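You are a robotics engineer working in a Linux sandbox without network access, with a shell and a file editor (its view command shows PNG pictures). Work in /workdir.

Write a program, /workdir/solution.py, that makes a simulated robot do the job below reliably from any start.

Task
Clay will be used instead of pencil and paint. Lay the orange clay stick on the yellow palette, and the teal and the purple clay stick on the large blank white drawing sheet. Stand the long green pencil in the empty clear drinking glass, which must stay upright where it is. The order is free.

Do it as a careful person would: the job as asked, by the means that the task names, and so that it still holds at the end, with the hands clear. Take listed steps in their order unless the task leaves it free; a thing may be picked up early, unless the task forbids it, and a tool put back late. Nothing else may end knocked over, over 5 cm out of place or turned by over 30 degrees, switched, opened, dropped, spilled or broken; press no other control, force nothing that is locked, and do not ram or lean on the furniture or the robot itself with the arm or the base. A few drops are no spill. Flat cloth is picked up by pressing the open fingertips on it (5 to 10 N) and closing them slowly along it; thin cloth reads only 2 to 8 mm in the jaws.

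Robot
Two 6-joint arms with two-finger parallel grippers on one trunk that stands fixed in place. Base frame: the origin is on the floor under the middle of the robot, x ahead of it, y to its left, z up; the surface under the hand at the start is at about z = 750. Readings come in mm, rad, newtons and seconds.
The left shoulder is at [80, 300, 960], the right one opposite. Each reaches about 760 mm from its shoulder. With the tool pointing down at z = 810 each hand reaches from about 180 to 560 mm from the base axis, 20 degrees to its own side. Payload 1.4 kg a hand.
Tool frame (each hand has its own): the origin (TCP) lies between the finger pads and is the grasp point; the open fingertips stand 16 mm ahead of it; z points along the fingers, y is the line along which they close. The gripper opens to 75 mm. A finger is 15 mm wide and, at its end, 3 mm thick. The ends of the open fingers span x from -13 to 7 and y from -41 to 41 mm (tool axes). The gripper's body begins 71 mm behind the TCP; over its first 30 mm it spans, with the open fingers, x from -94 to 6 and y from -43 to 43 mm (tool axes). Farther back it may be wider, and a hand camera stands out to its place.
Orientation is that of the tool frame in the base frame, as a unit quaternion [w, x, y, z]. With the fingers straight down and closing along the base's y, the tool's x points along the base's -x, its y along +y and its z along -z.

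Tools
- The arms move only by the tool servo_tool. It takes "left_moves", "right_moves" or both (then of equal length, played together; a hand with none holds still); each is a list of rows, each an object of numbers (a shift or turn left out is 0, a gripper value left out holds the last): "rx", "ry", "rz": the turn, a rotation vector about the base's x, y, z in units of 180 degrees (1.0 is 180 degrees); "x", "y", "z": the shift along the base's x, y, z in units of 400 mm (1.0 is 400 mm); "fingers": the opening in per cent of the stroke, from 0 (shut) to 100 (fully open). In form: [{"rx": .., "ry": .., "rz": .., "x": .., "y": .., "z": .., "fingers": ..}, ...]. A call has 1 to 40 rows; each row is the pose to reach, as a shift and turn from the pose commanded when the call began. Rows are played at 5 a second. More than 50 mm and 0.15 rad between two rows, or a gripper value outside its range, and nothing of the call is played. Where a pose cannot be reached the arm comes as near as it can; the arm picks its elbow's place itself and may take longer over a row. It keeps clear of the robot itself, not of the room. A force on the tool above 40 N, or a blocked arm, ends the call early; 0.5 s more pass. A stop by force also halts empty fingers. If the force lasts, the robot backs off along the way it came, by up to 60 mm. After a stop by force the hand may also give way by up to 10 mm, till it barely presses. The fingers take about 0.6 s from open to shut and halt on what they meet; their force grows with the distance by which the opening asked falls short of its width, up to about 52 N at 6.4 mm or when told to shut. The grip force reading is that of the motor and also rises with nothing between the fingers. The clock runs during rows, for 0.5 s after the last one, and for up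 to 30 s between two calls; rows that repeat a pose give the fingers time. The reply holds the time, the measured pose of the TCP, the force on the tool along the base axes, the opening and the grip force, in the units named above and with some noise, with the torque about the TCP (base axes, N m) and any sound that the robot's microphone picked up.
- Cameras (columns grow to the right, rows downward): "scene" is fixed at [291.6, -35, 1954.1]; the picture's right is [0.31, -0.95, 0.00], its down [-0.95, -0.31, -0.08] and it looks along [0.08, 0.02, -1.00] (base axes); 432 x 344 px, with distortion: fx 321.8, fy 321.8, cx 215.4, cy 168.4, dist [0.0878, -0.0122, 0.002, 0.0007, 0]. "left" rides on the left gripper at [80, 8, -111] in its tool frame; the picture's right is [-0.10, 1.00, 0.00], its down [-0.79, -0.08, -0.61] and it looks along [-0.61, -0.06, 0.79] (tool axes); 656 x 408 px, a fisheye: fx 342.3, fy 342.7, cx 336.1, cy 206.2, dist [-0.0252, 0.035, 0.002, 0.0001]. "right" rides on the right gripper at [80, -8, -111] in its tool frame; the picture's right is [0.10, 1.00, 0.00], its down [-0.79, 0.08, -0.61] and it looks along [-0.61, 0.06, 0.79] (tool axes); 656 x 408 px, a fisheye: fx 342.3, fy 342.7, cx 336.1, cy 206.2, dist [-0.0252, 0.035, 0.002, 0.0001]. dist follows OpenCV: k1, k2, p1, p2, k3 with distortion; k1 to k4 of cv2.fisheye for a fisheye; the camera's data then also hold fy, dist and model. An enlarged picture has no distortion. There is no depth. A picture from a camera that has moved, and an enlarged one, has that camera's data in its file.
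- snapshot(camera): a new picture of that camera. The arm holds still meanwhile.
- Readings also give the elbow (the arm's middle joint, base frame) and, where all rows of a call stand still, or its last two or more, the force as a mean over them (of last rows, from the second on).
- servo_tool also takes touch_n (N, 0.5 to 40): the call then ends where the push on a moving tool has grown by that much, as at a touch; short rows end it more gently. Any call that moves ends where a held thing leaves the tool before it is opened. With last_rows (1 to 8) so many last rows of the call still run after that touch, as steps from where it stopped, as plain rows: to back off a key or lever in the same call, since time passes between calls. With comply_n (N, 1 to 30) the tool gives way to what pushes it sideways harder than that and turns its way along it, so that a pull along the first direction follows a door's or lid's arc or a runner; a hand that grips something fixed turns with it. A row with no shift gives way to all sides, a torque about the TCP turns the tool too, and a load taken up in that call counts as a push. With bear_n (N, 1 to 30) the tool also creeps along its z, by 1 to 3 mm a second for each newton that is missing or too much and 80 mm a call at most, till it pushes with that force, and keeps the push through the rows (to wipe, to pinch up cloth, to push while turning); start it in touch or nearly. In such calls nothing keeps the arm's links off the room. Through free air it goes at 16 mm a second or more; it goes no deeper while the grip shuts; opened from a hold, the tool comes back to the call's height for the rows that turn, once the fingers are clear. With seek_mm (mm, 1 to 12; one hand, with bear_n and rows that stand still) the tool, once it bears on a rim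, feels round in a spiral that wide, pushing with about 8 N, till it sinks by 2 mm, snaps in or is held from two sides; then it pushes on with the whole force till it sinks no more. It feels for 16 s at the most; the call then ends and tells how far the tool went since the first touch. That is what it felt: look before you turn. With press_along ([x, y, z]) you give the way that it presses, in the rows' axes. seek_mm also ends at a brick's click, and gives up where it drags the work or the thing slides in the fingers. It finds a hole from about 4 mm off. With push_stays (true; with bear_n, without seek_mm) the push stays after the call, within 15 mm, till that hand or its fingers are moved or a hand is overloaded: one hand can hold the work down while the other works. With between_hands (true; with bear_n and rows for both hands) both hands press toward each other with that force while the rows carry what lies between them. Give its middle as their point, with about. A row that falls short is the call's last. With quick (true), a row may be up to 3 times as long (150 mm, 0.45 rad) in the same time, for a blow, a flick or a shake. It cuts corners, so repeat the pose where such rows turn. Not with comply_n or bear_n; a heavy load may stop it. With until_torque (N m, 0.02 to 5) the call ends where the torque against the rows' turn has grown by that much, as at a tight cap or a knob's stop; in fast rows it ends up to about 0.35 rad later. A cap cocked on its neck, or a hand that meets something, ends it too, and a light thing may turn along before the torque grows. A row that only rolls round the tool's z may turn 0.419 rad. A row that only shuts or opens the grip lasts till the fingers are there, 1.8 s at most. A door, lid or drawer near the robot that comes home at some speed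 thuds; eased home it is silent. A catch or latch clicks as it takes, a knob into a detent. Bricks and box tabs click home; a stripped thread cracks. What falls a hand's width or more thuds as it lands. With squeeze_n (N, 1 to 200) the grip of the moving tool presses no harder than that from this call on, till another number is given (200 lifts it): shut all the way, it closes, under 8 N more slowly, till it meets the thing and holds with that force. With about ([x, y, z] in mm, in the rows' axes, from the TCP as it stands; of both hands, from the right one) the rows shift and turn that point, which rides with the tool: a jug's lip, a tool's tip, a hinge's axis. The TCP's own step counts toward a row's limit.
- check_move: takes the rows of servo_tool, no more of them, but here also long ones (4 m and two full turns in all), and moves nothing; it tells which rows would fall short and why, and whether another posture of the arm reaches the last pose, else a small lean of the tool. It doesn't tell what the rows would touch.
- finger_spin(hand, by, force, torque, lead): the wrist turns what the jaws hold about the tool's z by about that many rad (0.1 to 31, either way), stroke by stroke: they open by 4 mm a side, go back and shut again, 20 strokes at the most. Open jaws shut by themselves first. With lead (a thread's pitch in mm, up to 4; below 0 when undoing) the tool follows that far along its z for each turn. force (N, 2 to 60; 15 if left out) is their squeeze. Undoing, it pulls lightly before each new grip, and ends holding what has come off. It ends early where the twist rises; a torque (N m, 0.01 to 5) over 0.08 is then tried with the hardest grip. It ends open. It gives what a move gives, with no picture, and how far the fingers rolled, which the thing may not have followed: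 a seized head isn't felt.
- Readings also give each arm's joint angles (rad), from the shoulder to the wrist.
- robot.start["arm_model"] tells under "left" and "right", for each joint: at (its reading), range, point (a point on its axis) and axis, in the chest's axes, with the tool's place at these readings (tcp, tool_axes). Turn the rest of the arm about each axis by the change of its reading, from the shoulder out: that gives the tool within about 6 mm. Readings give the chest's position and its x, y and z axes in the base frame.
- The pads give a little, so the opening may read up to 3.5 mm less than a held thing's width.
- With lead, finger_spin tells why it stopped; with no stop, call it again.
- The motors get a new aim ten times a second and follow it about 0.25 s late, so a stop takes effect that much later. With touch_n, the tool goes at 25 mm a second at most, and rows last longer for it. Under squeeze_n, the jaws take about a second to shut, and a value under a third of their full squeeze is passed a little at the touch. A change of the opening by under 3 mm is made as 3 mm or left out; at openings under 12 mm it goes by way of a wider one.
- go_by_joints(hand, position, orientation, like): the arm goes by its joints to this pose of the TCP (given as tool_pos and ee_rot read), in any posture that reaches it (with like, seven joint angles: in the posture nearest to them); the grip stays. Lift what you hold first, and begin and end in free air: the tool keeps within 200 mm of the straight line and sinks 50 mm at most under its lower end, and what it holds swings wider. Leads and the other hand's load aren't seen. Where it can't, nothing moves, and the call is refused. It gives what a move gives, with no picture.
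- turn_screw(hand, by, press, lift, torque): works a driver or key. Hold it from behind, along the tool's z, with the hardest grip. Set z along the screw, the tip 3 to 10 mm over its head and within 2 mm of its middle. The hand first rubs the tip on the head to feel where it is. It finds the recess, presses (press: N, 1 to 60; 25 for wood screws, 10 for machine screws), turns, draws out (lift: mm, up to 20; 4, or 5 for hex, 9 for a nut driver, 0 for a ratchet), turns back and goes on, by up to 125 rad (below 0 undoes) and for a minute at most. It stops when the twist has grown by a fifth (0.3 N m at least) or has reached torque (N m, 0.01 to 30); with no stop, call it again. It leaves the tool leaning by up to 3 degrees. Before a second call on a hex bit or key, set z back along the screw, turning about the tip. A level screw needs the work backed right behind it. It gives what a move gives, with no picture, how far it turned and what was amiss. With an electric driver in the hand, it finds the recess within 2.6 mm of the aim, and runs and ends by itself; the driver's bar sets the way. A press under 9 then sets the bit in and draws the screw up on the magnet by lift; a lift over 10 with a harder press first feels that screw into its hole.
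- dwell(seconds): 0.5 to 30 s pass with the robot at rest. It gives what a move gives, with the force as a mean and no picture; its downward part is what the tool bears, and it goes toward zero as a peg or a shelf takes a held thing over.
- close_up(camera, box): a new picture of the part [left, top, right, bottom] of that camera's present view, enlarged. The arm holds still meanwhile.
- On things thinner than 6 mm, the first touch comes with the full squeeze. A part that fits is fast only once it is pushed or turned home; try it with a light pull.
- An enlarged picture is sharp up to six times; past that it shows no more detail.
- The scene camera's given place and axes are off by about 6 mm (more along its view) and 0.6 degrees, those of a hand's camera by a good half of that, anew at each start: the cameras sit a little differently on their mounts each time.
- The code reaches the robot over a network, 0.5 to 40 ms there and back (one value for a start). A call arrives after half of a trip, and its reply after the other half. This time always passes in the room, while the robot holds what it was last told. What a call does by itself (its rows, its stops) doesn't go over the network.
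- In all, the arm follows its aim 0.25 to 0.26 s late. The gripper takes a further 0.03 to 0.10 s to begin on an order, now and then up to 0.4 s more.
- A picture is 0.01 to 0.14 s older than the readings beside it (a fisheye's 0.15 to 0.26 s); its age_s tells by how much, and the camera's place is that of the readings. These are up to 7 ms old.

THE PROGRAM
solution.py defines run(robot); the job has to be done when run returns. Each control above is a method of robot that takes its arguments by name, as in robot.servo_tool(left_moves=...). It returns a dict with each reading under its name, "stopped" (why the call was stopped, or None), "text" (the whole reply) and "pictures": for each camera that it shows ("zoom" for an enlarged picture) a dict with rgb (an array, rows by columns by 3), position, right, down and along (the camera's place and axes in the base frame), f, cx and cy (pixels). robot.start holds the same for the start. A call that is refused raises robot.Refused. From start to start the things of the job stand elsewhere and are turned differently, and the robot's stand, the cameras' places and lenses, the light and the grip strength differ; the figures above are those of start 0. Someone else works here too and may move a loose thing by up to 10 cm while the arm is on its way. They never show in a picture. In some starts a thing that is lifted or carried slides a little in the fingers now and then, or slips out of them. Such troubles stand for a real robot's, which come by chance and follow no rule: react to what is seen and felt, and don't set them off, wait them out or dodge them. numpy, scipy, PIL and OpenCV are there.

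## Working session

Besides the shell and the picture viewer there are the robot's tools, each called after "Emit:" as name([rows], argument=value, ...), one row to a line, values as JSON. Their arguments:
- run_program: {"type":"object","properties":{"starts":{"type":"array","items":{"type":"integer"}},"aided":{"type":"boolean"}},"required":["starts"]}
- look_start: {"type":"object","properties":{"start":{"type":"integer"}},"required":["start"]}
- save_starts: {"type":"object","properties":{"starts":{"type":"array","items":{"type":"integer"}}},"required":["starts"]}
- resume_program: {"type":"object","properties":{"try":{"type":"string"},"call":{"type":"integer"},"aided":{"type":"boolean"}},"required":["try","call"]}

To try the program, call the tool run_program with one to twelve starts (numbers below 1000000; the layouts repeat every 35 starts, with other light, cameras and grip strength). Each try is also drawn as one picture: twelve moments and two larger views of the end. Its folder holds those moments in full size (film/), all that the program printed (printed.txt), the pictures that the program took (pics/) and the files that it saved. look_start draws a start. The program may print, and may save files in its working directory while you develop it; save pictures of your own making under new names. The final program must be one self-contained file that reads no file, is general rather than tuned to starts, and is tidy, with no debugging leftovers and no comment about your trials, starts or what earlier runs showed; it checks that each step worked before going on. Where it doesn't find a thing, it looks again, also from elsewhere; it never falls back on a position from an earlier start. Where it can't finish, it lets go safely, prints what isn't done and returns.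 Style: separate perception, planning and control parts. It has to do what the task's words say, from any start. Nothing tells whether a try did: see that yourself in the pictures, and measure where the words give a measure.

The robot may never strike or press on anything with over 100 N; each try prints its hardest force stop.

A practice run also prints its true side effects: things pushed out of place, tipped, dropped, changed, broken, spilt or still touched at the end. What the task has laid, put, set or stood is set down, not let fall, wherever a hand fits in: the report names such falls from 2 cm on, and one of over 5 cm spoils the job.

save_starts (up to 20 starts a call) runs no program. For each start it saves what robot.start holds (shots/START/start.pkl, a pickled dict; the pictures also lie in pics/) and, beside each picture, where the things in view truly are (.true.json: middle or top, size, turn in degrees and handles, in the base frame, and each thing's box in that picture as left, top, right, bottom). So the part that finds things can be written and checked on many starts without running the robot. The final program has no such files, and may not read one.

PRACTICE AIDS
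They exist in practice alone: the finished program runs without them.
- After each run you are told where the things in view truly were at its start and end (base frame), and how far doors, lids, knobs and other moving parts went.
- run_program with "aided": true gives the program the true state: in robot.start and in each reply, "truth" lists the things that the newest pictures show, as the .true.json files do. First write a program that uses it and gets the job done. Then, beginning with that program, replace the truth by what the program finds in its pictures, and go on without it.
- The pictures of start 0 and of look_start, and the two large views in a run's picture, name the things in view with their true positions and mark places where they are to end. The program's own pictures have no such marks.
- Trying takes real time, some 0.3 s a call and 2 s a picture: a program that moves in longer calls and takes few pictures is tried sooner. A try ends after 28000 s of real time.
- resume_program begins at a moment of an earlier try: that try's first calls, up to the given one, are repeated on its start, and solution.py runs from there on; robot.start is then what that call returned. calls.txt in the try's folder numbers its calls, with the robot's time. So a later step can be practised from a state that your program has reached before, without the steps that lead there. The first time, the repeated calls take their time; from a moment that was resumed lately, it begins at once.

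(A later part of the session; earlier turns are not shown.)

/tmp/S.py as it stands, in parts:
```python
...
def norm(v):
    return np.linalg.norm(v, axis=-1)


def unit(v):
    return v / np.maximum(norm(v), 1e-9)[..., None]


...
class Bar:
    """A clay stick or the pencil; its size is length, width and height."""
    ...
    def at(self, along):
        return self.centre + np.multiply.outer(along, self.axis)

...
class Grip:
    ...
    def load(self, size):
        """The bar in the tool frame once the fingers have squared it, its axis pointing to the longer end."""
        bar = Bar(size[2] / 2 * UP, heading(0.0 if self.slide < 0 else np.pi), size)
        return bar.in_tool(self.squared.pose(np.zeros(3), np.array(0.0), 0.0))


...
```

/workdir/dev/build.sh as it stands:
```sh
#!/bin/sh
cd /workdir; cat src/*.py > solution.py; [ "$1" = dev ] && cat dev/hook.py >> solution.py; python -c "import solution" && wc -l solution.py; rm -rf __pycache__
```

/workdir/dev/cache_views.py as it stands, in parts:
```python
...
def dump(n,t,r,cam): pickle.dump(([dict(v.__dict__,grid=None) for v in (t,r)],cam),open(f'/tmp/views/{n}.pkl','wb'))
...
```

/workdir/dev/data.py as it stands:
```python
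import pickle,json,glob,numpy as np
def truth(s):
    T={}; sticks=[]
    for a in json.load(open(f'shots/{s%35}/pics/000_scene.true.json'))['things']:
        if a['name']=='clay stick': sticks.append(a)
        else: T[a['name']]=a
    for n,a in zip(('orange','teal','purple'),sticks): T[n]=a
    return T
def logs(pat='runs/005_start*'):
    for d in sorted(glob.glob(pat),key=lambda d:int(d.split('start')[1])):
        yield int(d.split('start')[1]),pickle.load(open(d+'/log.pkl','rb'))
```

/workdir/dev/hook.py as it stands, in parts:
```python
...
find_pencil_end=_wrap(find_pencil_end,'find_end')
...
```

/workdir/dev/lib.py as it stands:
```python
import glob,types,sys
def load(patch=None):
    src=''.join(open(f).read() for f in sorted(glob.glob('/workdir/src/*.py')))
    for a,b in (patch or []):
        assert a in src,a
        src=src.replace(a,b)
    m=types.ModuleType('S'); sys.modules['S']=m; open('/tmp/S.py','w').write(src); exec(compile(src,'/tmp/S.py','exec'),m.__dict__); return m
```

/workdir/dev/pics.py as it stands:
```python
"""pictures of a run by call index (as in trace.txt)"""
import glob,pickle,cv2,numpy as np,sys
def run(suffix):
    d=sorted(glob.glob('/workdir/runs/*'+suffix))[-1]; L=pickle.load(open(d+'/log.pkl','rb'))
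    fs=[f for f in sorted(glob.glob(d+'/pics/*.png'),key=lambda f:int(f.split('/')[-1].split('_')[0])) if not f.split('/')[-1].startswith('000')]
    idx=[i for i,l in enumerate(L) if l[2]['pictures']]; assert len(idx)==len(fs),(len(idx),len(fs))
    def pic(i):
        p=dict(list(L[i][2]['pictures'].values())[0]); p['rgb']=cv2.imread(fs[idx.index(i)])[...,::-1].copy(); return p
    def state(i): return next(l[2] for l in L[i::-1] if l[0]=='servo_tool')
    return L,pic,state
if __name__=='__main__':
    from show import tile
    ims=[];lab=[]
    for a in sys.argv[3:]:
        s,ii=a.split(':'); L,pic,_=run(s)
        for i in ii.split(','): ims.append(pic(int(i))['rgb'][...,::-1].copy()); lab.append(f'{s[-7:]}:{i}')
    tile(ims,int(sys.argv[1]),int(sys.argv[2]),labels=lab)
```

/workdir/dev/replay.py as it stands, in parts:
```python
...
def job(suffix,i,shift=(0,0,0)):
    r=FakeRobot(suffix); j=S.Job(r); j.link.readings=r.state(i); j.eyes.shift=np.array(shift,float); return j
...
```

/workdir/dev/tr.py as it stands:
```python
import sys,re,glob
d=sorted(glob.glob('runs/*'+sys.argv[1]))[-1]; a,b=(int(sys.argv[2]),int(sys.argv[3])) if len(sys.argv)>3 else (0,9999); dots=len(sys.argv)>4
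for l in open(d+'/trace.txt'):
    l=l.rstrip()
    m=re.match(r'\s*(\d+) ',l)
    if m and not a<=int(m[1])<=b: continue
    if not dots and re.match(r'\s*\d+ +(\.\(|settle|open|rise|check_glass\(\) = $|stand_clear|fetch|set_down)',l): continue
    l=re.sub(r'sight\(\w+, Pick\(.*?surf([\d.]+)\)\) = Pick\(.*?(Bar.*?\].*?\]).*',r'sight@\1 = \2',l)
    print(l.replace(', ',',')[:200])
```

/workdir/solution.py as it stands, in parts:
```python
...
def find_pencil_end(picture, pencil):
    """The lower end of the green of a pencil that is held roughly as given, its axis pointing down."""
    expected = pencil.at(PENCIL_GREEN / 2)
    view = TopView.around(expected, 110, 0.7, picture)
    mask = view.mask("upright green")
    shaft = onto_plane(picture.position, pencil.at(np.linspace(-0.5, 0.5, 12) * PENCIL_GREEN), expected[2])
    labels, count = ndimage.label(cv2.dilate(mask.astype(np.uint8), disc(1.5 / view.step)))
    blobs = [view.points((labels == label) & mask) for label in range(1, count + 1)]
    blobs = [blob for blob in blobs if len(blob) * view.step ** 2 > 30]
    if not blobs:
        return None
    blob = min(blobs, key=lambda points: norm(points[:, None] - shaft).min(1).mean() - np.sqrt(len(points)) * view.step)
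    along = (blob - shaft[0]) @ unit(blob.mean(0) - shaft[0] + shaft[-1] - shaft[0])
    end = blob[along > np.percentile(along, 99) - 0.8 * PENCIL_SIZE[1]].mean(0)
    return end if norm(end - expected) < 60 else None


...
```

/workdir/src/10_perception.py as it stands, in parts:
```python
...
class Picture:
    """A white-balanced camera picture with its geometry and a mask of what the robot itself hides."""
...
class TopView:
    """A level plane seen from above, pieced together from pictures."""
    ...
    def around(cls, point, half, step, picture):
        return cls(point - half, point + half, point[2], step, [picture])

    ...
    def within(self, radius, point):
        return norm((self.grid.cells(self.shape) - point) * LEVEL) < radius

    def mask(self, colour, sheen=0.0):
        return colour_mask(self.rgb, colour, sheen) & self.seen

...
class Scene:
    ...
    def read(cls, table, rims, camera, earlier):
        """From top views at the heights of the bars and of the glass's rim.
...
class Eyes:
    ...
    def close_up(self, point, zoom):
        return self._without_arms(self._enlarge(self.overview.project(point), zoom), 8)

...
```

```bash
cd /workdir && cat src/10_perception.py | sed -n 330,600p
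```

```text
    yellow = cv2.morphologyEx(view.mask("yellow").astype(np.uint8), cv2.MORPH_CLOSE, disc(3 / view.step))
    closed = cv2.morphologyEx(largest_patch(yellow).astype(np.uint8), cv2.MORPH_CLOSE, disc(13 / view.step))
    palette = area_of(view, ndimage.binary_fill_holes(closed), TABLE_Z + PALETTE_HEIGHT)
    return palette if palette.depth.max() > 55 else None


def wide_parts(mask, radius):
    """The parts of the mask that a disc of so many cells fits into, with their corners."""
    opened = cv2.morphologyEx(mask.astype(np.uint8), cv2.MORPH_OPEN, disc(radius))
    return mask & (cv2.dilate(opened, disc(0.7 * radius)) > 0)


def find_clutter(view):
    """Low things that a fingertip should not come down on: whatever is large, and dark or of a warm colour."""
    dark, warm = view.rgb.max(2) < 0.5, view.rgb[..., 0] - view.rgb[..., 2] > 0.25
    clutter = wide_parts(dark & view.seen, 8 / view.step) | wide_parts(warm & view.seen, 14 / view.step)
    return area_of(view, clutter, TABLE_Z)


def bare_table(view):
    """Where the table top or the sheet shows: the largest even white surface."""
    even = blank_mask(view.rgb) & view.seen & (norm(view.slope) < 6 * SHEET_SLOPE)
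    return largest_patch(cv2.morphologyEx(even.astype(np.uint8), cv2.MORPH_OPEN, disc(12 / view.step)))


def widest_blank(view, among):
    """The middle of the widest bare part of the table that is not far from the given point."""
    depth = area_of(view, bare_table(view), TABLE_Z).depth * view.within(380, among)
    return view.points(depth >= depth.max() - 8).mean(0) * LEVEL + TABLE_Z * UP


def offset_between(view, reference, point):
    """The shift that lays the coloured and the dark things round that point onto those of the reference."""
    def contrast(top, wanted):
        marks = np.clip(np.ptp(top.rgb, axis=2), 0.15, 0.45) + np.clip(0.5 - top.rgb.max(2), 0, 0.3)
        fine, coarse = (cv2.GaussianBlur(marks, (0, 0), size / top.step) for size in (3, 15))
        return (fine - coarse) * cv2.erode((top.seen & wanted).astype(np.uint8), disc(12 / top.step))

    most = int(55 / view.step)
    match = cv2.matchTemplate(np.pad(contrast(reference, True), most), contrast(view, view.within(300, point)),
                              cv2.TM_CCORR)
    return np.r_[peak(match) - most, 0] * view.step * (match.max() > 0)


def edge_pair(slope, length, width, play):
    """How well a rising and a falling edge show, so many rows before and after each cell."""
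    slope = cv2.blur(np.clip(slope / SHEET_SLOPE, -1, 1), (2 * width, 2))
    for sign in (1, -1):
        beside = np.maximum(np.roll(sign * slope, 3, 0), np.roll(sign * slope, -3, 0))
        ridges = np.maximum(sign * slope - np.maximum(beside, 0), 0)
        yield np.roll(cv2.dilate(ridges, np.ones((2 * play + 1, 1))), sign * length, 0)


def sheet_scores(slope, taken, doubt, angle, step, play):
    """For sheets turned by the angle: how well the edges stand out, on a grid turned likewise, and its mapping."""
    side = int(np.hypot(*taken.shape))
    along, across = heading(angle)[:2], heading(angle + np.pi / 2)[:2]
    mapping = np.column_stack([along, across, (np.array(taken.shape) - 1) / 2 - (along + across) * (side - 1) / 2])

    def turned(layer, outside=0.0):
        return cv2.warpAffine(layer.astype(np.float32), mapping[::-1][:, [1, 0, 2]], (side, side),
                              flags=cv2.INTER_LINEAR | cv2.WARP_INVERSE_MAP, borderValue=outside)

    length, width = (int(round(size / step / 2)) for size in SHEET_SIZE)
    edges = np.stack([*edge_pair(turned(slope @ along), length, width, play),
                      *(edge.T for edge in edge_pair(turned(slope @ across).T, width, length, play))])
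    overlap = np.maximum(cv2.blur(turned(taken), (2 * width, 2 * length)) - 0.02, 0)
    return (edges.sum(0) - 0.7 * edges.max(0)) / 3.3 - 2 * overlap - turned(doubt, outside=1.0), mapping


def find_sheet(view, table, expected, play=0):
    """Score and area of the sheet: a rectangle that is brighter than its surround in the view, and bare in the table's.

    Each edge may be off by so many cells of play.
    """
    grid = Grid(view.grid.corner * LEVEL + TABLE_Z * UP, 2 * view.step)
    slope = cv2.blur(view.slope, (3, 3))[::2, ::2]
    taken = area_of(table, table.seen & ~bare_table(table), TABLE_Z).depth[::2, ::2] > 10
    points = grid.cells(taken.shape)
    doubt = 0.1 * np.minimum(norm(points - expected) / 200, 1) ** 2
    best = (-np.inf, None)
    for angle in np.radians(np.arange(0, 180, 1.5)):
        scores, mapping = sheet_scores(slope, taken, doubt, angle, grid.step, play)
        if scores.max() > best[0]:
            best = (scores.max(), Bar(grid.point(mapping @ [*peak(scores), 1]), heading(angle), SHEET_SIZE))
    return best[0], Area(grid, -best[1].distance(points))


def find_glass(view, least_score=0.55):
    """The glass, whose rim shows as a thin dark ring in a top view at the rim's height."""
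    light = view.rgb.mean(2)
    around = cv2.morphologyEx(light, cv2.MORPH_CLOSE, disc(3.5 / view.step))
    line = np.clip((1 - light / np.maximum(around, 0.4)) / 0.25, 0, 1) * view.seen
    half = int((GLASS_RADIUS + 12) / view.step)
    radii = np.hypot(*np.mgrid[-half:half + 1, -half:half + 1]) * view.step
    best = (least_score, None)
    for radius in GLASS_RADIUS + np.array([-3.0, -2.0, -1.0, 0.0, 1.0]):
        ring = np.clip(1.2 - abs(radii - radius) / max(view.step, 1.0), 0, 1).astype(np.float32)
        beside = (abs(abs(radii - radius) - 6) < 2).astype(np.float32)
        score = cv2.filter2D(line, -1, ring / ring.sum() - beside / beside.sum(), borderType=cv2.BORDER_CONSTANT)
        score /= np.maximum(cv2.filter2D(view.seen.astype(np.float32), -1, ring / ring.sum()), 0.5)
        rim = view.grid.point(peak(score))
        if score.max() > best[0]:
            best = (score.max(), Vessel(rim - GLASS_HEIGHT * UP, GLASS_RADIUS, GLASS_HEIGHT, GLASS_TAPER))
    return best[1]


def find_jugs(view, camera):
    """Things of bluish glass. Their outline is centred on the point at half their height."""
    red, green, blue = cv2.split(cv2.GaussianBlur(view.rgb, (0, 0), 2 / view.step))
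    tinted = (green > 1.035 * red) & (blue > 1.035 * red) & (red > 0.7 * green) & (red > 0.35) & view.seen
    solid = ndimage.binary_fill_holes(cv2.morphologyEx(tinted.astype(np.uint8), cv2.MORPH_CLOSE, disc(5 / view.step)))
    labels, count = ndimage.label(cv2.morphologyEx(solid.astype(np.uint8), cv2.MORPH_OPEN, disc(22 / view.step)))
    middles = [onto_plane(camera, view.points(labels == label).mean(0), TABLE_Z + JUG_HEIGHT / 2)
               for label in range(1, count + 1)]
    return [Vessel(middle - JUG_HEIGHT / 2 * UP, JUG_RADIUS + JUG_HANDLE, JUG_HEIGHT) for middle in middles]


@dataclass(frozen=True)
class Scene:
    """What is known of the table. Bars go by their colour; things that were not found are left out."""
    bars: dict = field(default_factory=dict)
    areas: dict = field(default_factory=dict)
    glass: Vessel = None
    jugs: tuple = ()
    clutter: Area = None
    pencil_stands: bool = False

    @classmethod
    def read(cls, table, rims, camera, earlier):
        """From top views at the heights of the bars and of the glass's rim.

        From above, a standing pencil may show end-on or as long as a lying one; so what is known of it counts too.
        """
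        glass, bars = find_glass(rims), {colour: find_bar(table, colour) for colour in GOALS}
        stands = earlier.pencil_stands and (not bars["green"] or pencil_stands_in(rims, glass or earlier.glass))
        if stands:
            del bars["green"]
        scene = cls({colour: bar for colour, bar in bars.items() if bar}, {}, glass,
                    find_jugs(table, camera), find_clutter(table), stands)
        score, sheet = find_sheet(table, table, replace(scene, areas=earlier.areas).likely_sheet(table))
        return scene.with_areas(palette=find_palette(table), sheet=sheet if score > CLEAR_EDGES else None)

    @classmethod
    def glimpse(cls, picture, point):
        """The bars, the palette and the glass, as far as a hand's camera shows them round that point."""
        table, rims = (TopView.around(point * LEVEL + z * UP, 280, 1.25, picture) for z in (BAR_LEVEL, RIM_LEVEL))
        bars = {colour: find_bar(table, colour, 0.4) for colour in GOALS}
        scene = cls({colour: bar for colour, bar in bars.items() if bar}, {}, find_glass(rims))
        return scene.with_areas(palette=find_palette(table))

    def with_areas(self, **areas):
        return replace(self, areas={**self.areas, **{name: area for name, area in areas.items() if area}})

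    def likely_sheet(self, table):
        if self.has("sheet"):
            return self.areas["sheet"].middle
        return widest_blank(table, np.mean(self.landmarks() if self.bars else WORKSPACE, 0))

    @property
    def complete(self):
        return self.has("glass", "palette") and len(self.bars) + self.pencil_stands == len(GOALS)

    def filled_in(self, earlier, sightings):
        """With the goals and vessels of an earlier look, and bars seen by a hand, where none were found."""
        return replace(self, bars={**sightings, **self.bars}, areas={**earlier.areas, **self.areas},
                       glass=self.glass or earlier.glass, jugs=self.jugs or earlier.jugs)

    def agrees_with(self, other):
        """Whether the bars and the glass that both scenes know of are at the same places."""
        pairs = [(bar.points(), other.bars[colour].facing(bar.axis).points())
                 for colour, bar in self.bars.items() if colour in other.bars]
        pairs += [(self.glass.foot, other.glass.foot)] if self.glass and other.glass else []
        return all(np.max(norm(mine - theirs)) < 6 for mine, theirs in pairs)

    def covers(self, points):
        """Which of the points lie on or close to a thing of the job."""
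        gaps = [bar.distance(points) - 25 for bar in self.bars.values()]
        gaps += [-area.margin(points) - 10 for area in self.areas.values()]
        gaps += [vessel.distance(points) - 50 for vessel in self.vessels()]
        return np.min([np.ones(len(points)), *gaps], 0) < 0

    def landmarks(self):
        points = [bar.centre for bar in self.bars.values()] + [area.middle for area in self.areas.values()]
        return np.reshape(points + ([self.glass.foot] if self.glass else []), (-1, 3))

    def vessels(self):
        """The tall things, the glass with room for a pencil that leans out of it."""
        if not self.glass:
            return self.jugs
        return [*self.jugs, self.glass] + ([self.glass.with_pencil] if self.pencil_stands else [])

    def has(self, *names):
        return {*names} <= {*self.bars, *self.areas, *(["glass"] if self.glass else [])}

    def is_done(self, colour):
        if colour == "green":
            return self.pencil_stands
        if not self.has(colour, GOALS[colour]):
            return False
        return self.areas[GOALS[colour]].margin(self.bars[colour].points()).min() > STICK_SIZE[1] / 2 + 4

    def gap_to_others(self, points, colour):
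        """The level distance from the other bars and from low clutter."""
        gaps = [bar.distance(points) for other, bar in self.bars.items() if other != colour]
        return np.min([-self.clutter.margin(points), *gaps], 0)

    def shifted(self, shift):
        return Scene({colour: bar.shifted(shift) for colour, bar in self.bars.items()},
                     {name: area.shifted(shift) for name, area in self.areas.items()},
                     self.glass and self.glass.shifted(shift), [jug.shifted(shift) for jug in self.jugs],
                     self.clutter.shifted(shift), self.pencil_stands)


class Eyes:
    """Takes the pictures. The scene camera's given place is corrected by a shift that the hands' cameras reveal."""

    def __init__(self, robot, hands):
        self.robot, self.hands, self.shift = robot, hands, np.zeros(3)

    @property
    def overview(self):
        return Picture(self.robot.start["pictures"]["scene"], self.shift)

    def workspace(self):
        """Points on the table that the hands may reach and the scene camera can show."""
        x, y = combinations(np.arange(WORKSPACE[0][0] + 90, WORKSPACE[1][0] - 80, 30.0),
                            np.arange(WORKSPACE[0][1] + 60, WORKSPACE[1][1] - 60, 30.0))
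        points, overview = np.stack([x, y, np.full_like(x, TABLE_Z)], -1), self.overview
        behind_plate = box_distance(onto_plane(overview.position, points, PLATE[1, 2]), PLATE) < 12
        return points[overview.shows(points, border=4) & ~behind_plate]

    def _enlarge(self, pixel, zoom):
        reply = self.robot.close_up(camera="scene", box=self.overview.box_at(pixel, zoom))
        picture = Picture(reply["pictures"]["zoom"], self.shift)
        picture.hidden |= picture.outline(np.array(list(product(*(PLATE + [[-5], [5]]).T))))
        return picture

    def _without_arms(self, picture, margin):
        for hand in self.hands:
            centres, radii = hand.balls(hand.arm.hand_balls(hand.gap))
            picture.hide_balls(centres, radii + margin)
        return picture

    def close_up(self, point, zoom):
        return self._without_arms(self._enlarge(self.overview.project(point), zoom), 8)

    def close_ups(self, points):
        """Enlarged parts of the scene camera's view that together show the points."""
        overview = self.overview
        middles = np.stack(combinations(*[[0.2, 0.5, 0.8]] * 2), -1) * overview.size
        needed = np.unique(norm((overview.project(points)[:, None] - middles) / overview.size).argmin(1))
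        return [self._without_arms(self._enlarge(middle, 2.5), 14) for middle in middles[needed]]

    def from_hand(self, hand):
        picture = Picture(self.robot.snapshot(camera=hand.name)["pictures"][hand.name])
        fingers = hand.arm.finger_points(hand.gap)
        picture.hide_gripper([hand.pose.p + finger @ hand.pose.R.T for finger in fingers])
        return picture
```

```bash
cd /workdir && grep -h "FOUND" runs/016_*/trace.txt | cut -c1-220; python dev/tr.py 016_start168 | grep -n "" | tail -90 | cut -c1-190
```

```text
 40 FOUND glass: or[447.0, -264.0] pu[491.0, 231.0] gr[454.0, -106.0] pa[330.0, -382.0] sh[382.0, 54.0] V[497.5, -182.5] V[550.6, -481.8] stands=False []
 78 FOUND teal: or[447.0, -264.0] pu[491.0, 231.0] gr[454.0, -106.0] pa[330.0, -382.0] sh[382.0, 54.0] V[502.5, -181.2] V[550.7, -481.7] stands=False ['Bar[562.4, -37.9, 755.0][-0.78, 0.62, 0.0]']
516 FOUND green: or[335.0, -361.0] te[384.0, 84.0] pu[434.0, 146.0] pa[333.0, -354.0] sh[389.0, 78.0] V[505.0, -153.8] V[560.0, -454.4] stands=True []
 39 FOUND glass: or[452.0, -209.0] pu[495.0, 270.0] gr[478.0, -75.0] pa[316.0, -335.0] sh[394.0, 103.0] V[557.5, -225.0] V[541.3, -407.0] stands=False []
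 78 FOUND teal: or[452.0, -209.0] pu[495.0, 270.0] gr[478.0, -75.0] pa[316.0, -335.0] sh[377.0, 102.0] V[546.2, -217.5] V[541.5, -407.1] stands=False ['Bar[586.5, 17.8, 755.0][-0.88, 0.47, 0.0]']
632 FOUND green: or[359.0, -323.0] te[408.0, 102.0] pu[461.0, 158.0] pa[345.0, -323.0] sh[412.0, 109.0] V[575.0, -205.0] V[570.1, -395.2] stands=True []
 59 FOUND glass: or[514.0, -162.0] pu[560.0, 320.0] gr[532.0, -32.0] pa[400.0, -313.0] sh[457.0, 159.0] V[640.0, -112.5] V[615.8, -373.9] stands=False []
103 FOUND teal: or[514.0, -162.0] pu[560.0, 320.0] gr[532.0, -32.0] pa[400.0, -313.0] sh[465.0, 148.0] V[640.0, -113.8] V[615.3, -374.5] stands=False ['Bar[613.6, 76.3, 755.0][-0.7, 0.72, 0.0]']
 40 FOUND glass: or[484.0, 243.0] pu[170.0, 613.0] gr[491.0, 276.0] sh[222.0, 414.0] V[462.5, 407.5] V[687.0, 165.0] stands=False []
 62 FOUND palette: or[484.0, 243.0] pu[170.0, 613.0] gr[491.0, 276.0] pa[411.0, -25.0] sh[222.0, 414.0] V[457.5, 408.8] V[686.8, 165.0] stands=False []
 90 FOUND teal: or[484.0, 243.0] pu[170.0, 613.0] gr[491.0, 276.0] pa[428.0, -38.0] sh[222.0, 414.0] V[457.5, 408.8] V[686.8, 165.0] stands=False ['Bar[405.3, 483.2, 755.0][-1.0, -0.09, -0.0]']
476 FOUND green: or[427.0, -24.0] te[259.0, 394.0] pu[204.0, 484.0] pa[427.0, -41.0] sh[220.0, 412.0] V[456.2, 406.2] V[685.5, 161.9] stands=True []
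277:615  aim_pencil(left)
278:615   check_glass() =
279:616   travel(left,P[624.4,-76.6,1074.8]tilt87,P[645.2,-64.6,1070.3]tilt83,P[648.0,-52.7,1065.0]tilt90,P[646.7,-63.4,1069.7]tilt85)
280:618    = 0
281:620   measure(left)
282:621    find_end(Bar[630.6,-101.1,1006.6][0.0,-0.18,-0.98]) = [643.0,-116.8,933.3]
283:621    =  Bar[52.0,-1.8,29.1][0.97,-0.03,0.26] low [644.8,-120.4,915.8] V[628.8,-115.8]
284:622   measure(left)
285:623    find_end(Bar[628.7,-98.8,1002.6][0.01,-0.16,-0.99]) = [619.8,-111.6,929.2]
286:623    =  Bar[52.1,-5.7,27.7][0.97,-0.1,0.23] low [618.6,-114.8,910.8] V[629.2,-115.4]
287:627   measure(left)
288:628    find_end(Bar[630.9,-98.5,1010.7][0.01,-0.18,-0.98]) = [642.1,-112.3,937.4]
289:628    =  Bar[51.9,-1.6,29.6][0.96,-0.03,0.26] low [643.8,-115.6,919.4] V[628.8,-115.8]
290:632   measure(left)
291:633    find_end(Bar[628.5,-99.5,996.9][-0.01,-0.17,-0.99]) = [617.3,-111.0,923.5]
292:633    =  Bar[52.2,-5.5,27.4][0.97,-0.1,0.23] low [615.6,-114.0,905.2] V[629.2,-115.4]
293:634   measure(left)
294:635    find_end(Bar[629.6,-97.2,1004.7][-0.02,-0.18,-0.98]) = [633.5,-112.1,931.4]
295:635    =  Bar[51.9,-3.7,29.0][0.97,-0.06,0.25] low [633.9,-115.6,913.1] V[628.8,-115.8]
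296:635   = Ins(az202 lean[0. 0.] swing0 tilt[-10.   0.])
297:639  touch_down(P[623.1,-102.1,910.2]tilt75,2.0,10.6)
298:649   = -11.2
299:650  !! the pencil does not reach the bottom of the glass
300:651 survey()
301:659  =  or[390.0,-298.0] te[484.0,196.0] pu[411.0,120.0] pa[390.0,-315.0] sh[434.0,131.0] V[630.0,-116.2] V[605.0,-376.0] stands=False
302:659 put_back(left)
303:659  travel(left,P[535.9,21.4,809.7]tilt12)
304:659   !! there is no clear way
305:659  !! there is no clear way
306:660 survey()
307:667  =  or[390.0,-298.0] te[484.0,196.0] pu[411.0,120.0] pa[390.0,-315.0] sh[434.0,131.0] V[630.0,-116.2] V[605.1,-376.3] stands=False
308:667 put_back(left)
309:667  travel(left,P[535.9,21.4,809.7]tilt12)
310:667   !! there is no clear way
311:667  !! there is no clear way
312:668 survey()
313:675  =  or[390.0,-298.0] te[484.0,196.0] pu[411.0,120.0] pa[390.0,-315.0] sh[434.0,131.0] V[630.0,-116.2] V[604.9,-377.1] stands=False
314:675 put_back(left)
315:675  travel(left,P[535.9,21.4,809.7]tilt12)
316:675   !! there is no clear way
317:675  !! there is no clear way
318:676 survey()
319:683  =  or[390.0,-298.0] te[484.0,196.0] pu[411.0,120.0] pa[390.0,-315.0] sh[434.0,131.0] V[630.0,-116.2] V[605.1,-376.0] stands=False
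320:683 put_back(left)
321:683  travel(left,P[535.9,21.4,809.7]tilt12)
322:683   !! there is no clear way
323:683  !! there is no clear way
324:684 survey()
325:691  =  or[390.0,-298.0] te[484.0,196.0] pu[411.0,120.0] pa[390.0,-315.0] sh[434.0,131.0] V[630.0,-116.2] V[605.0,-376.1] stands=False
326:691 put_back(left)
327:691  travel(left,P[535.9,21.4,809.7]tilt12)
328:691   !! there is no clear way
329:691  !! there is no clear way
330:692 survey()
331:699  =  or[390.0,-298.0] te[484.0,196.0] pu[411.0,120.0] pa[390.0,-315.0] sh[434.0,131.0] V[630.0,-116.2] V[605.0,-375.9] stands=False
332:699 put_back(left)
333:699  travel(left,P[535.9,21.4,809.7]tilt12)
334:699   !! there is no clear way
335:699  !! there is no clear way
336:700 survey()
337:707  =  or[390.0,-298.0] te[484.0,196.0] pu[411.0,120.0] pa[390.0,-315.0] sh[434.0,131.0] V[630.0,-116.2] V[605.3,-376.4] stands=False
338:707 put_back(left)
339:707  travel(left,P[535.9,21.4,809.7]tilt12)
340:707   !! there is no clear way
341:707  !! there is no clear way
342:708 survey()
343:715  =  or[390.0,-298.0] te[484.0,196.0] pu[411.0,120.0] pa[390.0,-315.0] sh[434.0,131.0] V[630.0,-116.2] V[605.0,-375.9] stands=False
344:715 put_back(left)
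345:715  travel(left,P[535.9,21.4,809.7]tilt12)
346:715   !! there is no clear way
347:715  !! there is no clear way
348:716 survey()
349:723  =  or[390.0,-298.0] te[484.0,196.0] pu[411.0,120.0] pa[390.0,-315.0] sh[434.0,131.0] V[630.0,-116.2] V[604.9,-377.0] stands=False
350:723 put_back(left)
351:723  travel(left,P[535.9,21.4,809.7]tilt12)
352:723   !! there is no clear way
353:723  !! there is no clear way
354:723 wind_up()
355:724  put_back(left)
356:724   travel(left,P[535.9,21.4,809.7]tilt12)
357:724    !! there is no clear way
358:724   !! there is no clear way
359:725  put_back(left)
360:725   travel(left,P[535.9,21.4,809.7]tilt12)
361:725    !! there is no clear way
362:725   !! there is no clear way
363:726  put_back(left)
364:726   travel(left,P[535.9,21.4,809.7]tilt12)
365:726    !! there is no clear way
366:726   !! there is no clear way
```

```bash
cd /workdir && python dev/tr.py 016_start168 520 616 | cut -c1-210
```

```text
525   = -3.0
525  sight@759.9 = Bar[392.5,-305.9,768.3][0.51,0.86,0.0]
526  recalibrate([-3.8,-0.4,13.3]) =
530  grip(Bar[-0.7,0.0,11.0][1.0,0.0,0.0]) =  gap 17.7 F 5.2
533 lay_stick(right)
533  travel(right,P[392.7,-305.0,810.0]tilt0)
534   = 0
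535  check_glass() =
536   touch_down(P[392.7,-305.0,778.0]tilt0,2.0,3.0)
544    = -2.0
547 survey()
560  search_for_sheet()
560   overlook([433.2,132.8,750.0],list)
563    = Picture
563  =  or[391.0,-300.0] te[485.0,194.0] pu[413.0,117.0] gr[523.0,-36.0] pa[391.0,-317.0] sh[436.0,128.0] V[631.2,-117.5] V[606.4,-378.8] stands=False
563 choose() = Pick(green,left,cost41.4,c71,Bar[522.9,-36.2,755.0][0.25,0.97,0.0],s62 p-12 r-7 y0 m13 surf750.0)
564  travel(left,P[532.4,39.2,848.2]tilt14)
565   = 0
565  sight@750.0 = Bar[510.6,-35.3,753.5][0.29,0.96,0.0]
566  check_glass() =
569  sight@750.0 = Bar[515.3,-35.3,753.8][0.29,0.96,0.0]
570  touch_down(P[531.9,23.3,768.5]tilt14,4.5,25.0)
578   = 1.1
578  sight@751.4 = Bar[519.0,-33.1,755.4][0.3,0.96,0.0]
579  recalibrate([-1.3,2.4,0.4]) =
580  grip(Bar[52.7,0.0,26.4][0.98,0.0,0.21]) =  gap 6.0 F 20.4
584 stand_pencil(left)
584  aim_pencil(left)
584   check_glass() =
585   travel(left,P[624.3,-75.4,1074.8]tilt87,P[622.5,-76.3,1075.0]tilt87,P[618.2,-55.1,1067.3]tilt90,P[619.5,-63.5,1070.8]tilt89)
587    = 0
589   measure(left)
590    find_end(Bar[631.1,-97.8,1007.5][0.01,-0.18,-0.98]) = [618.2,-116.3,934.2]
590    =  Bar[52.4,-6.3,26.2][0.97,-0.11,0.21] low [616.6,-120.0,917.3] V[628.8,-115.5]
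591   measure(left)
592    find_end(Bar[628.9,-97.9,1006.6][0.0,-0.17,-0.99]) =
592    !! the pencil's low end is not to be seen
592   !! the pencil's low end is not to be seen
592  !! the pencil's low end is not to be seen
593 survey()
601  =  or[390.0,-298.0] te[484.0,196.0] pu[411.0,120.0] pa[390.0,-315.0] sh[434.0,131.0] V[630.0,-116.2] V[605.1,-375.9] stands=False
601 stand_pencil(left)
601  aim_pencil(left)
601   check_glass() =
602   travel(left,P[624.4,-76.6,1074.8]tilt87,P[645.2,-64.6,1070.3]tilt83,P[648.0,-52.7,1065.0]tilt90,P[646.7,-63.4,1069.7]tilt85)
603    = 0
605   measure(left)
606    find_end(Bar[631.1,-101.2,1009.3][0.01,-0.17,-0.98]) =
606    !! the pencil's low end is not to be seen
606   !! the pencil's low end is not to be seen
606  !! the pencil's low end is not to be seen
607 survey()
615  =  or[390.0,-298.0] te[484.0,196.0] pu[411.0,120.0] pa[390.0,-315.0] sh[434.0,131.0] V[630.0,-116.2] V[604.6,-376.6] stands=False
615 stand_pencil(left)
615  aim_pencil(left)
615   check_glass() =
616   travel(left,P[624.4,-76.6,1074.8]tilt87,P[645.2,-64.6,1070.3]tilt83,P[648.0,-52.7,1065.0]tilt90,P[646.7,-63.4,1069.7]tilt85)
```

```bash
cd /workdir && python dev/tr.py 016_start167 | grep -n -B25 "do not get round" | cut -c1-190 | head -90
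```

```text
94-204  search_for_sheet()
95-204   overlook([395.7,94.1,750.0],list)
96-207    = Picture
97-207  =  or[470.0,-215.0] te[397.0,84.0] pu[451.0,140.0] gr[496.0,-83.0] pa[334.0,-341.0] sh[400.0,91.0] V[565.0,-223.8] V[559.9,-413.3] stands=False
98-207 choose() = Pick(orange,right,cost5.3,c41,Bar[470.3,-215.5,755.0][-0.77,0.64,0.0],s8 p-24 r0 y-14 m13 surf750.0)
99-208  travel(right,P[446.4,-185.9,845.9]tilt24)
100-209   = 0
101-209  sight@750.0 = Bar[473.8,-201.4,757.4][-0.76,0.65,0.0]
102-210  check_glass() =
103-213  sight@752.4 = Bar[471.5,-203.5,759.4][-0.76,0.66,0.0]
104-214  touch_down(P[464.5,-196.9,774.3]tilt24,4.5,25.0)
105-224   = -7.7
106-224  sight@746.7 = Bar[471.1,-204.0,760.5][-0.75,0.66,0.0]
107-227  sight@755.5 = Bar[470.1,-201.2,761.2][-0.76,0.65,0.0]
108-228  touch_down(P[463.1,-194.6,776.1]tilt24,4.5,25.0)
109-239   = -9.4
110-239  sight@746.8 = Bar[471.2,-204.1,760.1][-0.75,0.66,0.0]
111-242  sight@755.1 = Bar[471.0,-201.3,762.0][-0.76,0.65,0.0]
112-243  touch_down(P[464.0,-194.7,776.9]tilt24,4.5,25.0)
113-254   = -10.1
114-254  sight@746.9 = Bar[471.0,-203.9,759.4][-0.75,0.66,0.0]
115-257  sight@754.4 = Bar[471.3,-201.1,761.8][-0.76,0.65,0.0]
116-258  touch_down(P[464.3,-194.5,776.7]tilt24,4.5,25.0)
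117-271   = -10.6
118-271  sight@746.2 = Bar[471.1,-204.2,759.6][-0.75,0.66,0.0]
119:272  !! the fingers do not get round the orange clay stick
--
121-286  search_for_sheet()
122-286   overlook([400.3,91.4,750.0],list)
123-289    = Picture
124-289  =  or[470.0,-216.0] te[397.0,84.0] pu[451.0,140.0] gr[496.0,-83.0] pa[334.0,-341.0] sh[404.0,96.0] V[565.0,-223.8] V[559.9,-413.4] stands=False
125-289 choose() = Pick(orange,right,cost5.3,c41,Bar[470.3,-215.5,755.0][-0.77,0.64,0.0],s8 p-24 r0 y-14 m13 surf750.0)
126-290  travel(right,P[446.5,-185.9,845.9]tilt24)
127-291   = 0
128-291  sight@750.0 = Bar[474.4,-202.1,757.9][-0.76,0.65,0.0]
129-292  check_glass() =
130-295  sight@752.9 = Bar[472.3,-204.2,759.9][-0.75,0.66,0.0]
131-296  touch_down(P[465.3,-197.5,774.8]tilt24,4.5,25.0)
132-306   = -7.8
133-306  sight@747.1 = Bar[471.3,-204.4,760.2][-0.75,0.66,0.0]
134-309  sight@755.2 = Bar[470.9,-201.4,761.1][-0.76,0.65,0.0]
135-310  touch_down(P[463.8,-194.8,776.0]tilt24,4.5,25.0)
136-321   = -9.4
137-321  sight@746.7 = Bar[471.1,-204.3,760.3][-0.75,0.66,0.0]
138-324  sight@755.3 = Bar[471.8,-201.4,762.0][-0.76,0.65,0.0]
139-325  touch_down(P[464.8,-194.7,776.9]tilt24,4.5,25.0)
140-336   = -10.0
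141-336  sight@747.0 = Bar[471.3,-204.5,760.2][-0.75,0.66,0.0]
142-339  sight@755.2 = Bar[470.6,-201.5,761.2][-0.76,0.65,0.0]
143-340  touch_down(P[463.5,-194.9,776.2]tilt24,4.5,25.0)
144-352   = -9.8
145-352  sight@746.5 = Bar[471.0,-204.3,759.8][-0.75,0.66,0.0]
146:353  !! the fingers do not get round the orange clay stick
```

```bash
cd /workdir && python dev/pics.py 3 330 016_start167:213,224 016_start168:589,591,605,620 && python dev/tr.py 016_start167 353 420 | cut -c1-190
```

```text
353  !! the fingers do not get round the orange clay stick
355 survey()
367  search_for_sheet()
367   overlook([403.6,95.7,750.0],list)
370    = Picture
370  =  or[470.0,-216.0] te[397.0,84.0] pu[451.0,140.0] gr[496.0,-83.0] pa[334.0,-341.0] sh[405.0,89.0] V[565.0,-223.8] V[560.0,-413.4] stands=False
370 choose() = Pick(orange,right,cost6.4,c40,Bar[470.3,-215.5,755.0][0.77,-0.64,-0.0],s-8 p40 r0 y14 m13 surf750.0)
371  travel(right,P[415.4,-186.5,832.4]tilt40)
372   = 0
372  sight@750.0 = Bar[476.9,-197.6,756.9][0.75,-0.66,0.0]
373  check_glass() =
377  sight@751.9 = Bar[468.7,-197.0,758.2][0.77,-0.63,0.0]
378  touch_down(P[454.1,-187.9,770.0]tilt40,4.5,25.0)
385   = -0.5
385  sight@752.7 = Bar[465.9,-197.2,759.0][0.78,-0.63,0.0]
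386  recalibrate([-4.5,18.2,4.0]) =
389  grip(Bar[-5.0,0.0,19.6][-0.77,0.0,0.64]) =  gap 18.0 F 3.8
393 survey()
399  =  te[393.0,102.0] pu[446.0,158.0] gr[492.0,-65.0] pa[330.0,-323.0] sh[400.0,107.0] V[560.0,-205.0] V[555.5,-395.2] stands=False
400 survey()
406  =  te[393.0,102.0] pu[446.0,158.0] gr[492.0,-65.0] pa[330.0,-323.0] sh[400.0,107.0] V[560.0,-205.0] V[555.5,-395.2] stands=False
407 survey()
412  =  te[393.0,102.0] pu[446.0,158.0] gr[492.0,-65.0] pa[330.0,-323.0] sh[400.0,107.0] V[560.0,-205.0] V[555.4,-395.3] stands=False
412 put_back(right)
412  travel(right,P[451.9,-188.9,809.5]tilt40)
413   = 0
413   touch_down(P[451.9,-188.9,769.5]tilt40,2.0,3.0)
420    = 0.5
```

View /workdir/viz/a.png

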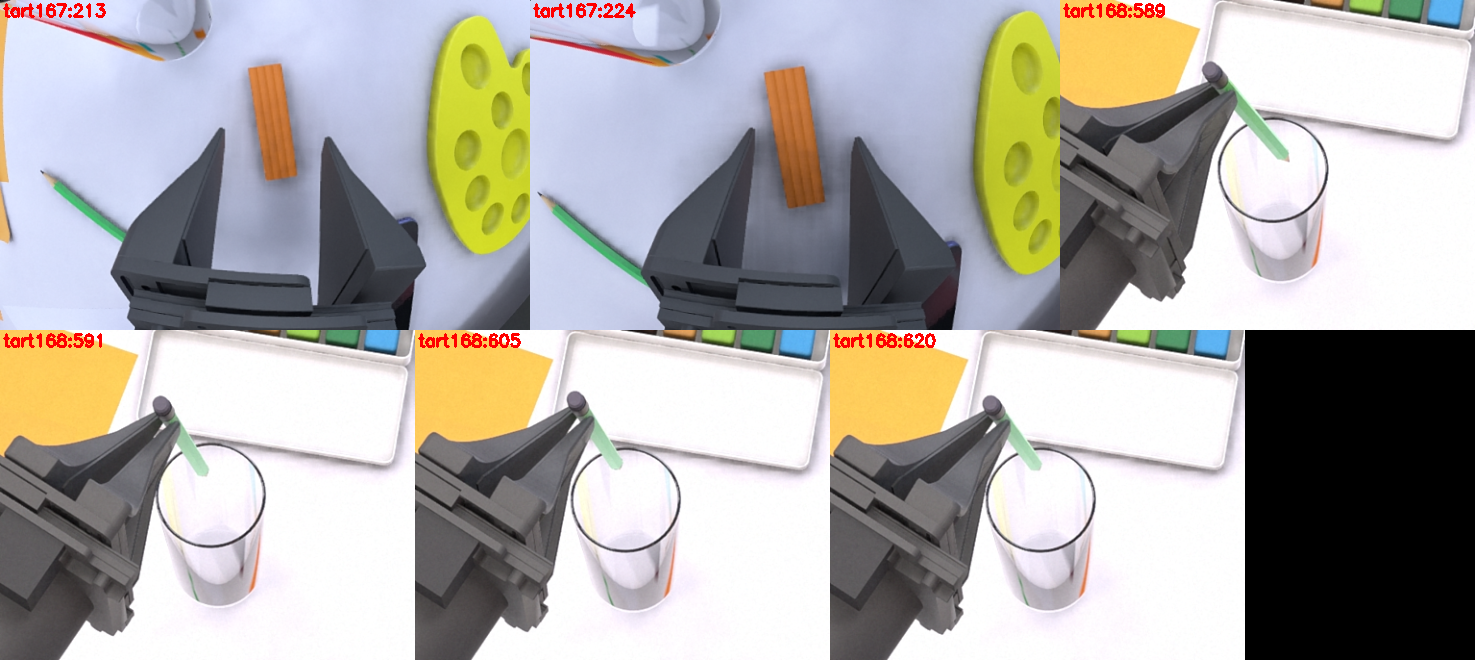

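```bash
cd /workdir && cat dev/t_pen.py; python - <<'E'
import re,glob,numpy as np
for d in sorted(glob.glob('runs/01[0-6]*')):
    try: T=open(d+'/trace.txt').read()
    except: continue
    out=[]
    for m in re.finditer(r'aim_pencil|low \[([-\d., ]+)\] V\[([-\d., ]+)\]|!! the pencil',T):
        if m[1]:
            a=np.array(eval(m[1]))[:2]-eval(m[2]); out.append(f"({a[0]:.0f},{a[1]:.0f})")
        else: out.append('|' if m[0][0]=='a' else '!')
    print(d[5:],''.join(out))
E
```

```text
import sys,time; sys.path.insert(0,'dev')
import lib,fake,numpy as np
from data import truth
from multiprocessing import Pool
S=lib.load()
def one(s):
    st,A,cam=fake.setup(S,s); o=[]; t0=time.time()
    for sh in ((0,0,0),(22,0,0),(15,20,0),(15,-20,0)):
        sc=fake.scene(S,truth(s)).shifted(np.array(sh,float)); sc=S.replace(sc,bars={'green':sc.bars['green']}); P=fake.planners(S,A,cam,sc); best=None
        for h in S.HANDS: best=P[h].best_pick('green',lambda p:0,best.cost if best else np.inf) or best
        if best:
            g=best.grip; f=[P[best.hand].finish_cost(S.replace(best,grip=S.replace(g,slide=g.slide+d))) for d in (-6,6)]
            o.append(f"{best.hand[0]} {best.cost:4.1f} c{best.clearance:2.0f} p{np.degrees(g.pitch):.0f} r{np.degrees(g.roll):.0f} s{g.slide:.0f} f{max(f):.0f}".ljust(32))
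        else: o.append('NONE'.ljust(32))
    return f'{s:2} '+''.join(o)+f'{(time.time()-t0)/4:.1f}'
if __name__=='__main__': print('\n'.join(Pool(2).map(one,eval(sys.argv[1]))))
010_start35 
010_start57 
010_start69 
010_start71 
010_start75 
010_start94 
011_start104 !(-3,-3)
011_start106 (-7,-3)(-6,-2)!!
011_start57 (13,11)(1,3)
011_start70 !(10,9)(2,1)
011_start72 (-16,14)(1,-3)
011_start76 !!(8,7)(2,1)
011_start91 !(1,20)(-2,-2)
011_start96 (-3,2)!!
012_start101 !!!!(7,0)
012_start102 (7,4)(6,5)(7,4)(6,5)(7,4)!(6,3)(7,3)(7,3)(7,3)(7,3)!(7,3)(7,3)(7,3)(7,3)(7,3)!(0,-2)
012_start107 (-9,16)(2,-3)
012_start139 !(2,-2)
012_start84 (8,-6)(-1,1)
012_start86 (-1,-4)
012_start89 (5,-4)
012_start90 
012_start92 (1,0)
012_start93 (5,7)(2,-2)
013_start112 |(-1,7)
013_start118 ||||(-8,-4)(-0,0)
013_start125 |(7,2)
013_start131 |(9,8)(1,0)
013_start136 |(8,8)(2,-1)
013_start137 |(4,3)
013_start141 |(7,6)(2,2)
013_start79 |(1,-9)(0,-1)
014_start112 |(2,7)
014_start143 |(-5,9)(1,3)
014_start145 |(-8,9)(-2,-2)
014_start148 |(10,-4)(-0,-3)
014_start149 |(10,-5)(-0,1)
014_start150 |(9,10)(3,1)
014_start151 ||(4,6)
014_start152 |(4,8)(-0,-3)
014_start155 |(3,-6)
014_start157 |(-1,7)
015_start158 ||(-1,-6)
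015_start161 ||(6,20)(-3,1)
015_start164 ||(-14,-4)(-2,0)
015_start165 ||(-2,7)
015_start57 ||(11,11)(2,1)
016_start101 |(15,-0)(3,-1)!|(-1,0)!
016_start167 |(7,10)(3,-1)!|(-2,-1)!
016_start168 |(-12,-4)!!!|!!!|(16,-5)(-11,1)(15,0)(-14,1)(5,0)!
016_start174 |(-4,-8)(-0,-4)!|(-0,2)!
```

```bash
cd /workdir && dev/build.sh >/dev/null && cat > dev/t_end.py <<'E'
import sys,re,glob; sys.path.insert(0,'dev')
import numpy as np,cv2,pickle,os
from replay import *
def cases():
    if os.path.exists('/tmp/ends.pkl') and len(sys.argv)<3: return pickle.load(open('/tmp/ends.pkl','rb'))
    out=[]
    for d in sorted(glob.glob('runs/0[1-9][0-9]*')):
        if d[5:8]<'011' or not os.path.exists(d+'/trace.txt'): continue
        sh=np.zeros(3); j=None
        for l in open(d+'/trace.txt'):
            m=re.search(r'recalibrate\((\[.*?\])',l)
            if m: sh=sh+np.array(eval(m[1]))*[1,1,0]
            m=re.match(r'\s*(\d+) +find_end\(Bar(\[.*?\])(\[.*?\])\) = (.*)',l)
            if m:
                j=j or job(d[5:],int(m[1])); j.eyes.shift=sh.copy(); i=int(m[1])-1
                r=j.link.robot; j.link.readings=r.state(i); r.close_up=lambda **k:{'pictures':{'zoom':r.pic(i)}}
                p=j.eyes.close_up(np.array([400.,0,880]),5)
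                out.append((d[5:],i,p.__dict__,np.array(eval(m[2])),S.unit(np.array(eval(m[3]))),m[4].strip()))
    pickle.dump(out,open('/tmp/ends.pkl','wb')); return out
if __name__=='__main__':
    for name,i,pd,c,a,old in cases():
        p=S.Picture.__new__(S.Picture); p.__dict__.update(pd); bar=S.Bar(c,a,S.PENCIL_SIZE)
        e=S.find_pencil_end(p,bar); o=np.array(eval(old)) if old else None
        view=S.TopView.around(bar.at(74.5),110,0.7,p); m=view.mask('upright green',0.6)&view.within(40,bar.at(40))
        sat=cv2.cvtColor(view.rgb,cv2.COLOR_RGB2HSV)[...,1][m]
        diff=None if e is None or o is None else np.round(np.linalg.norm(e-o),1)
        if sys.argv[1]=='all' or diff is None or diff>1.5: print(name,i,'old',old or None,'new',None if e is None else np.round(e,1),diff,'n',m.sum(),np.round(np.percentile(sat,[25,50,75,95]),2) if m.sum() else '')
E
python dev/t_end.py all x | awk '{print $1,$2,$(NF-6),$(NF-5),$(NF-4),$(NF-3),$(NF-2),$(NF-1),$NF}' | column -c 200 | head -60
```

```text
bash: column: command not found
```

```bash
cd /workdir && python dev/t_end.py all | sed 's/old.*new//' | awk 'NR%2==0 || /None/' | cut -c1-110
```

```text
011_start106 173  [501.  246.6 931.7] 0.2 n 864 [0.17 0.3  0.39 0.45]
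011_start57 220  [561.5 395.3 935.7] 0.1 n 923 [0.45 0.52 0.57 0.61]
011_start70 240  [ 544.1 -145.8  931.8] 0.2 n 1017 [0.31 0.43 0.5  0.56]
011_start72 307  [ 502.5 -136.2  933.7] 0.1 n 1098 [0.36 0.51 0.6  0.68]
011_start76 294  [ 556.7 -146.8  935.7] 0.1 n 481 [0.26 0.38 0.42 0.45]
011_start91 220  [531.6 -82.4 933.3] 0.2 n 752 [0.42 0.48 0.52 0.54]
011_start96 193  [ 584.  -134.2  929.1] 0.2 n 401 [0.29 0.39 0.43 0.47]
012_start102 200  [ 586.8 -112.5  930.3] 0.2 n 556 [0.32 0.44 0.47 0.52]
012_start102 202  [ 586.8 -112.3  929.9] 0.3 n 555 [0.32 0.44 0.47 0.51]
012_start102 204  [ 586.8 -112.3  929.9] 0.3 n 555 [0.32 0.44 0.47 0.52]
012_start102 276  [ 586.7 -113.9  931.2] 0.1 n 575 [0.32 0.44 0.48 0.52]
012_start102 278  [ 586.8 -114.   931.2] 0.2 n 576 [0.32 0.44 0.48 0.52]
012_start102 348  [ 586.2 -113.7  931.7] 0.1 n 559 [0.33 0.43 0.48 0.55]
012_start102 350  [ 586.1 -113.7  931.7] 0.1 n 565 [0.33 0.42 0.48 0.55]
012_start102 352  [ 586.  -113.8  931.7] 0.1 n 565 [0.34 0.42 0.48 0.56]
012_start107 198  [ 512.7 -135.4  933.5] 0.3 n 821 [0.38 0.47 0.51 0.56]
012_start139 268  [464.2 410.1 932.4] 0.2 n 709 [0.19 0.26 0.33 0.38]
012_start84 190  [ 596.4 -107.4  930. ] 0.3 n 667 [0.42 0.46 0.5  0.53]
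012_start89 209  [ 585.4 -159.4  932.3] 0.1 n 1041 [0.44 0.54 0.62 0.65]
012_start93 170  [ 561.1 -117.4  932.9] 0.1 n 1044 [0.34 0.47 0.62 0.64]
013_start112 341  [ 609.1 -110.2  932.2] 0.1 n 974 [0.36 0.48 0.58 0.61]
013_start118 400  [644.4 -97.7 932.5] 0.1 n 638 [0.3  0.42 0.46 0.49]
013_start131 210  [ 599.5 -122.3  935.1] 0.2 n 542 [0.31 0.43 0.54 0.59]
013_start136 220  [ 503.6 -140.6  934.9] 0.2 n 690 [0.21 0.28 0.33 0.39]
013_start137 173  [ 583.2 -109.4  930.8] 0.1 n 829 [0.31 0.44 0.53 0.57]
013_start141 171  [524.7 256.2 933.3] 0.1 n 713 [0.23 0.35 0.47 0.52]
013_start79 202  [604.4 -80.2 934.1] 0.2 n 643 [0.34 0.39 0.43 0.46]
014_start143 180  [ 632.5 -115.4  930. ] 0.1 n 543 [0.31 0.38 0.41 0.44]
014_start145 185  [ 547.1 -181.1  934.6] 0.1 n 848 [0.37 0.43 0.46 0.48]
014_start148 173  [ 527.5 -209.5  932.5] 0.1 n 1020 [0.37 0.48 0.58 0.6 ]
014_start149 171  [619.3 -88.8 933.5] 0.1 n 559 [0.3  0.41 0.47 0.52]
014_start150 176  [ 613.2 -139.1  928. ] 0.1 n 1175 [0.47 0.57 0.62 0.66]
014_start151 232  [ 581.2 -125.3  933.9] 0.1 n 544 [0.33 0.47 0.51 0.57]
014_start152 182  [ 547.4 -242.6  930.4] 0.2 n 817 [0.36 0.49 0.57 0.59]
014_start157 214  [ 601.2 -132.2  932.3] 0.1 n 483 [0.3  0.42 0.47 0.53]
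015_start161 344  [536.4 -87.1 932.5] 0.0 n 812 [0.34 0.44 0.5  0.56]
015_start164 306  [539.8 358.3 932. ] 0.3 n 579 [0.39 0.5  0.57 0.61]
015_start165 397  [ 580.8 -116.3  933.1] 0.1 n 820 [0.35 0.46 0.49 0.53]
015_start57 325  [551.5 385.7 932.6] 0.2 n 484 [0.31 0.39 0.42 0.46]
016_start101 447  [ 504.  -155.5  932.6] 0.1 n 664 [0.33 0.39 0.43 0.47]
016_start167 565  [ 578.7 -196.5  936. ] 0.1 n 745 [0.28 0.38 0.47 0.53]
016_start167 591  [ 570.4 -206.1  931.2] 0.1 n 771 [0.28 0.4  0.48 0.53]
016_start168 591  None None n 472 [0.16 0.19 0.21 0.22]
016_start168 605  None None n 467 [0.16 0.18 0.2  0.22]
016_start168 620  [ 643.6 -117.1  933.3] 0.7 n 477 [0.16 0.18 0.21 0.23]
016_start168 627  [ 641.2 -112.2  937.4] 0.9 n 491 [0.17 0.2  0.21 0.23]
016_start168 634  [ 633.1 -112.2  931.4] 0.4 n 566 [0.19 0.22 0.24 0.26]
016_start174 417  [456.9 402.1 934.1] 0.1 n 605 [0.2  0.28 0.34 0.39]
```

```bash
cd /workdir && cat dev/ed.py && sed -i 's/    mask = view.mask("upright green")\n    shaft/XX/' solution.py && python - <<'E'
s=open('solution.py').read()
s=s.replace('''    mask = view.mask("upright green")
    shaft''','''    mask = view.mask("upright green",0.5)
    shaft''')
open('solution.py','w').write(s)
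E
python dev/t_end.py some | cut -c1-150
```

```text
def sub(f,*pairs):
    f='/workdir/src/'+f; s=open(f).read()
    for a,b in pairs:
        assert a in s,a
        s=s.replace(a,b)
    open(f,'w').write(s)
def cut(f,a,b,new):
    f='/workdir/src/'+f; s=open(f).read(); i=s.index(a); j=s.index(b,i) if b else len(s); open(f,'w').write(s[:i]+new+s[j:])
016_start168 591 old None new [ 627.3 -111.5  933.2] None n 472 [0.16 0.19 0.21 0.22]
016_start168 605 old None new [ 632.2 -113.7  935.9] None n 467 [0.16 0.18 0.2  0.22]
016_start168 620 old [643.0, -116.8, 933.3] new [ 631.4 -115.8  933.3] 11.7 n 477 [0.16 0.18 0.21 0.23]
016_start168 627 old [642.1, -112.3, 937.4] new [ 629.6 -110.7  937.4] 12.6 n 491 [0.17 0.2  0.21 0.23]
016_start168 634 old [633.5, -112.1, 931.4] new [ 625.1 -110.9  931.4] 8.5 n 566 [0.19 0.22 0.24 0.26]
```

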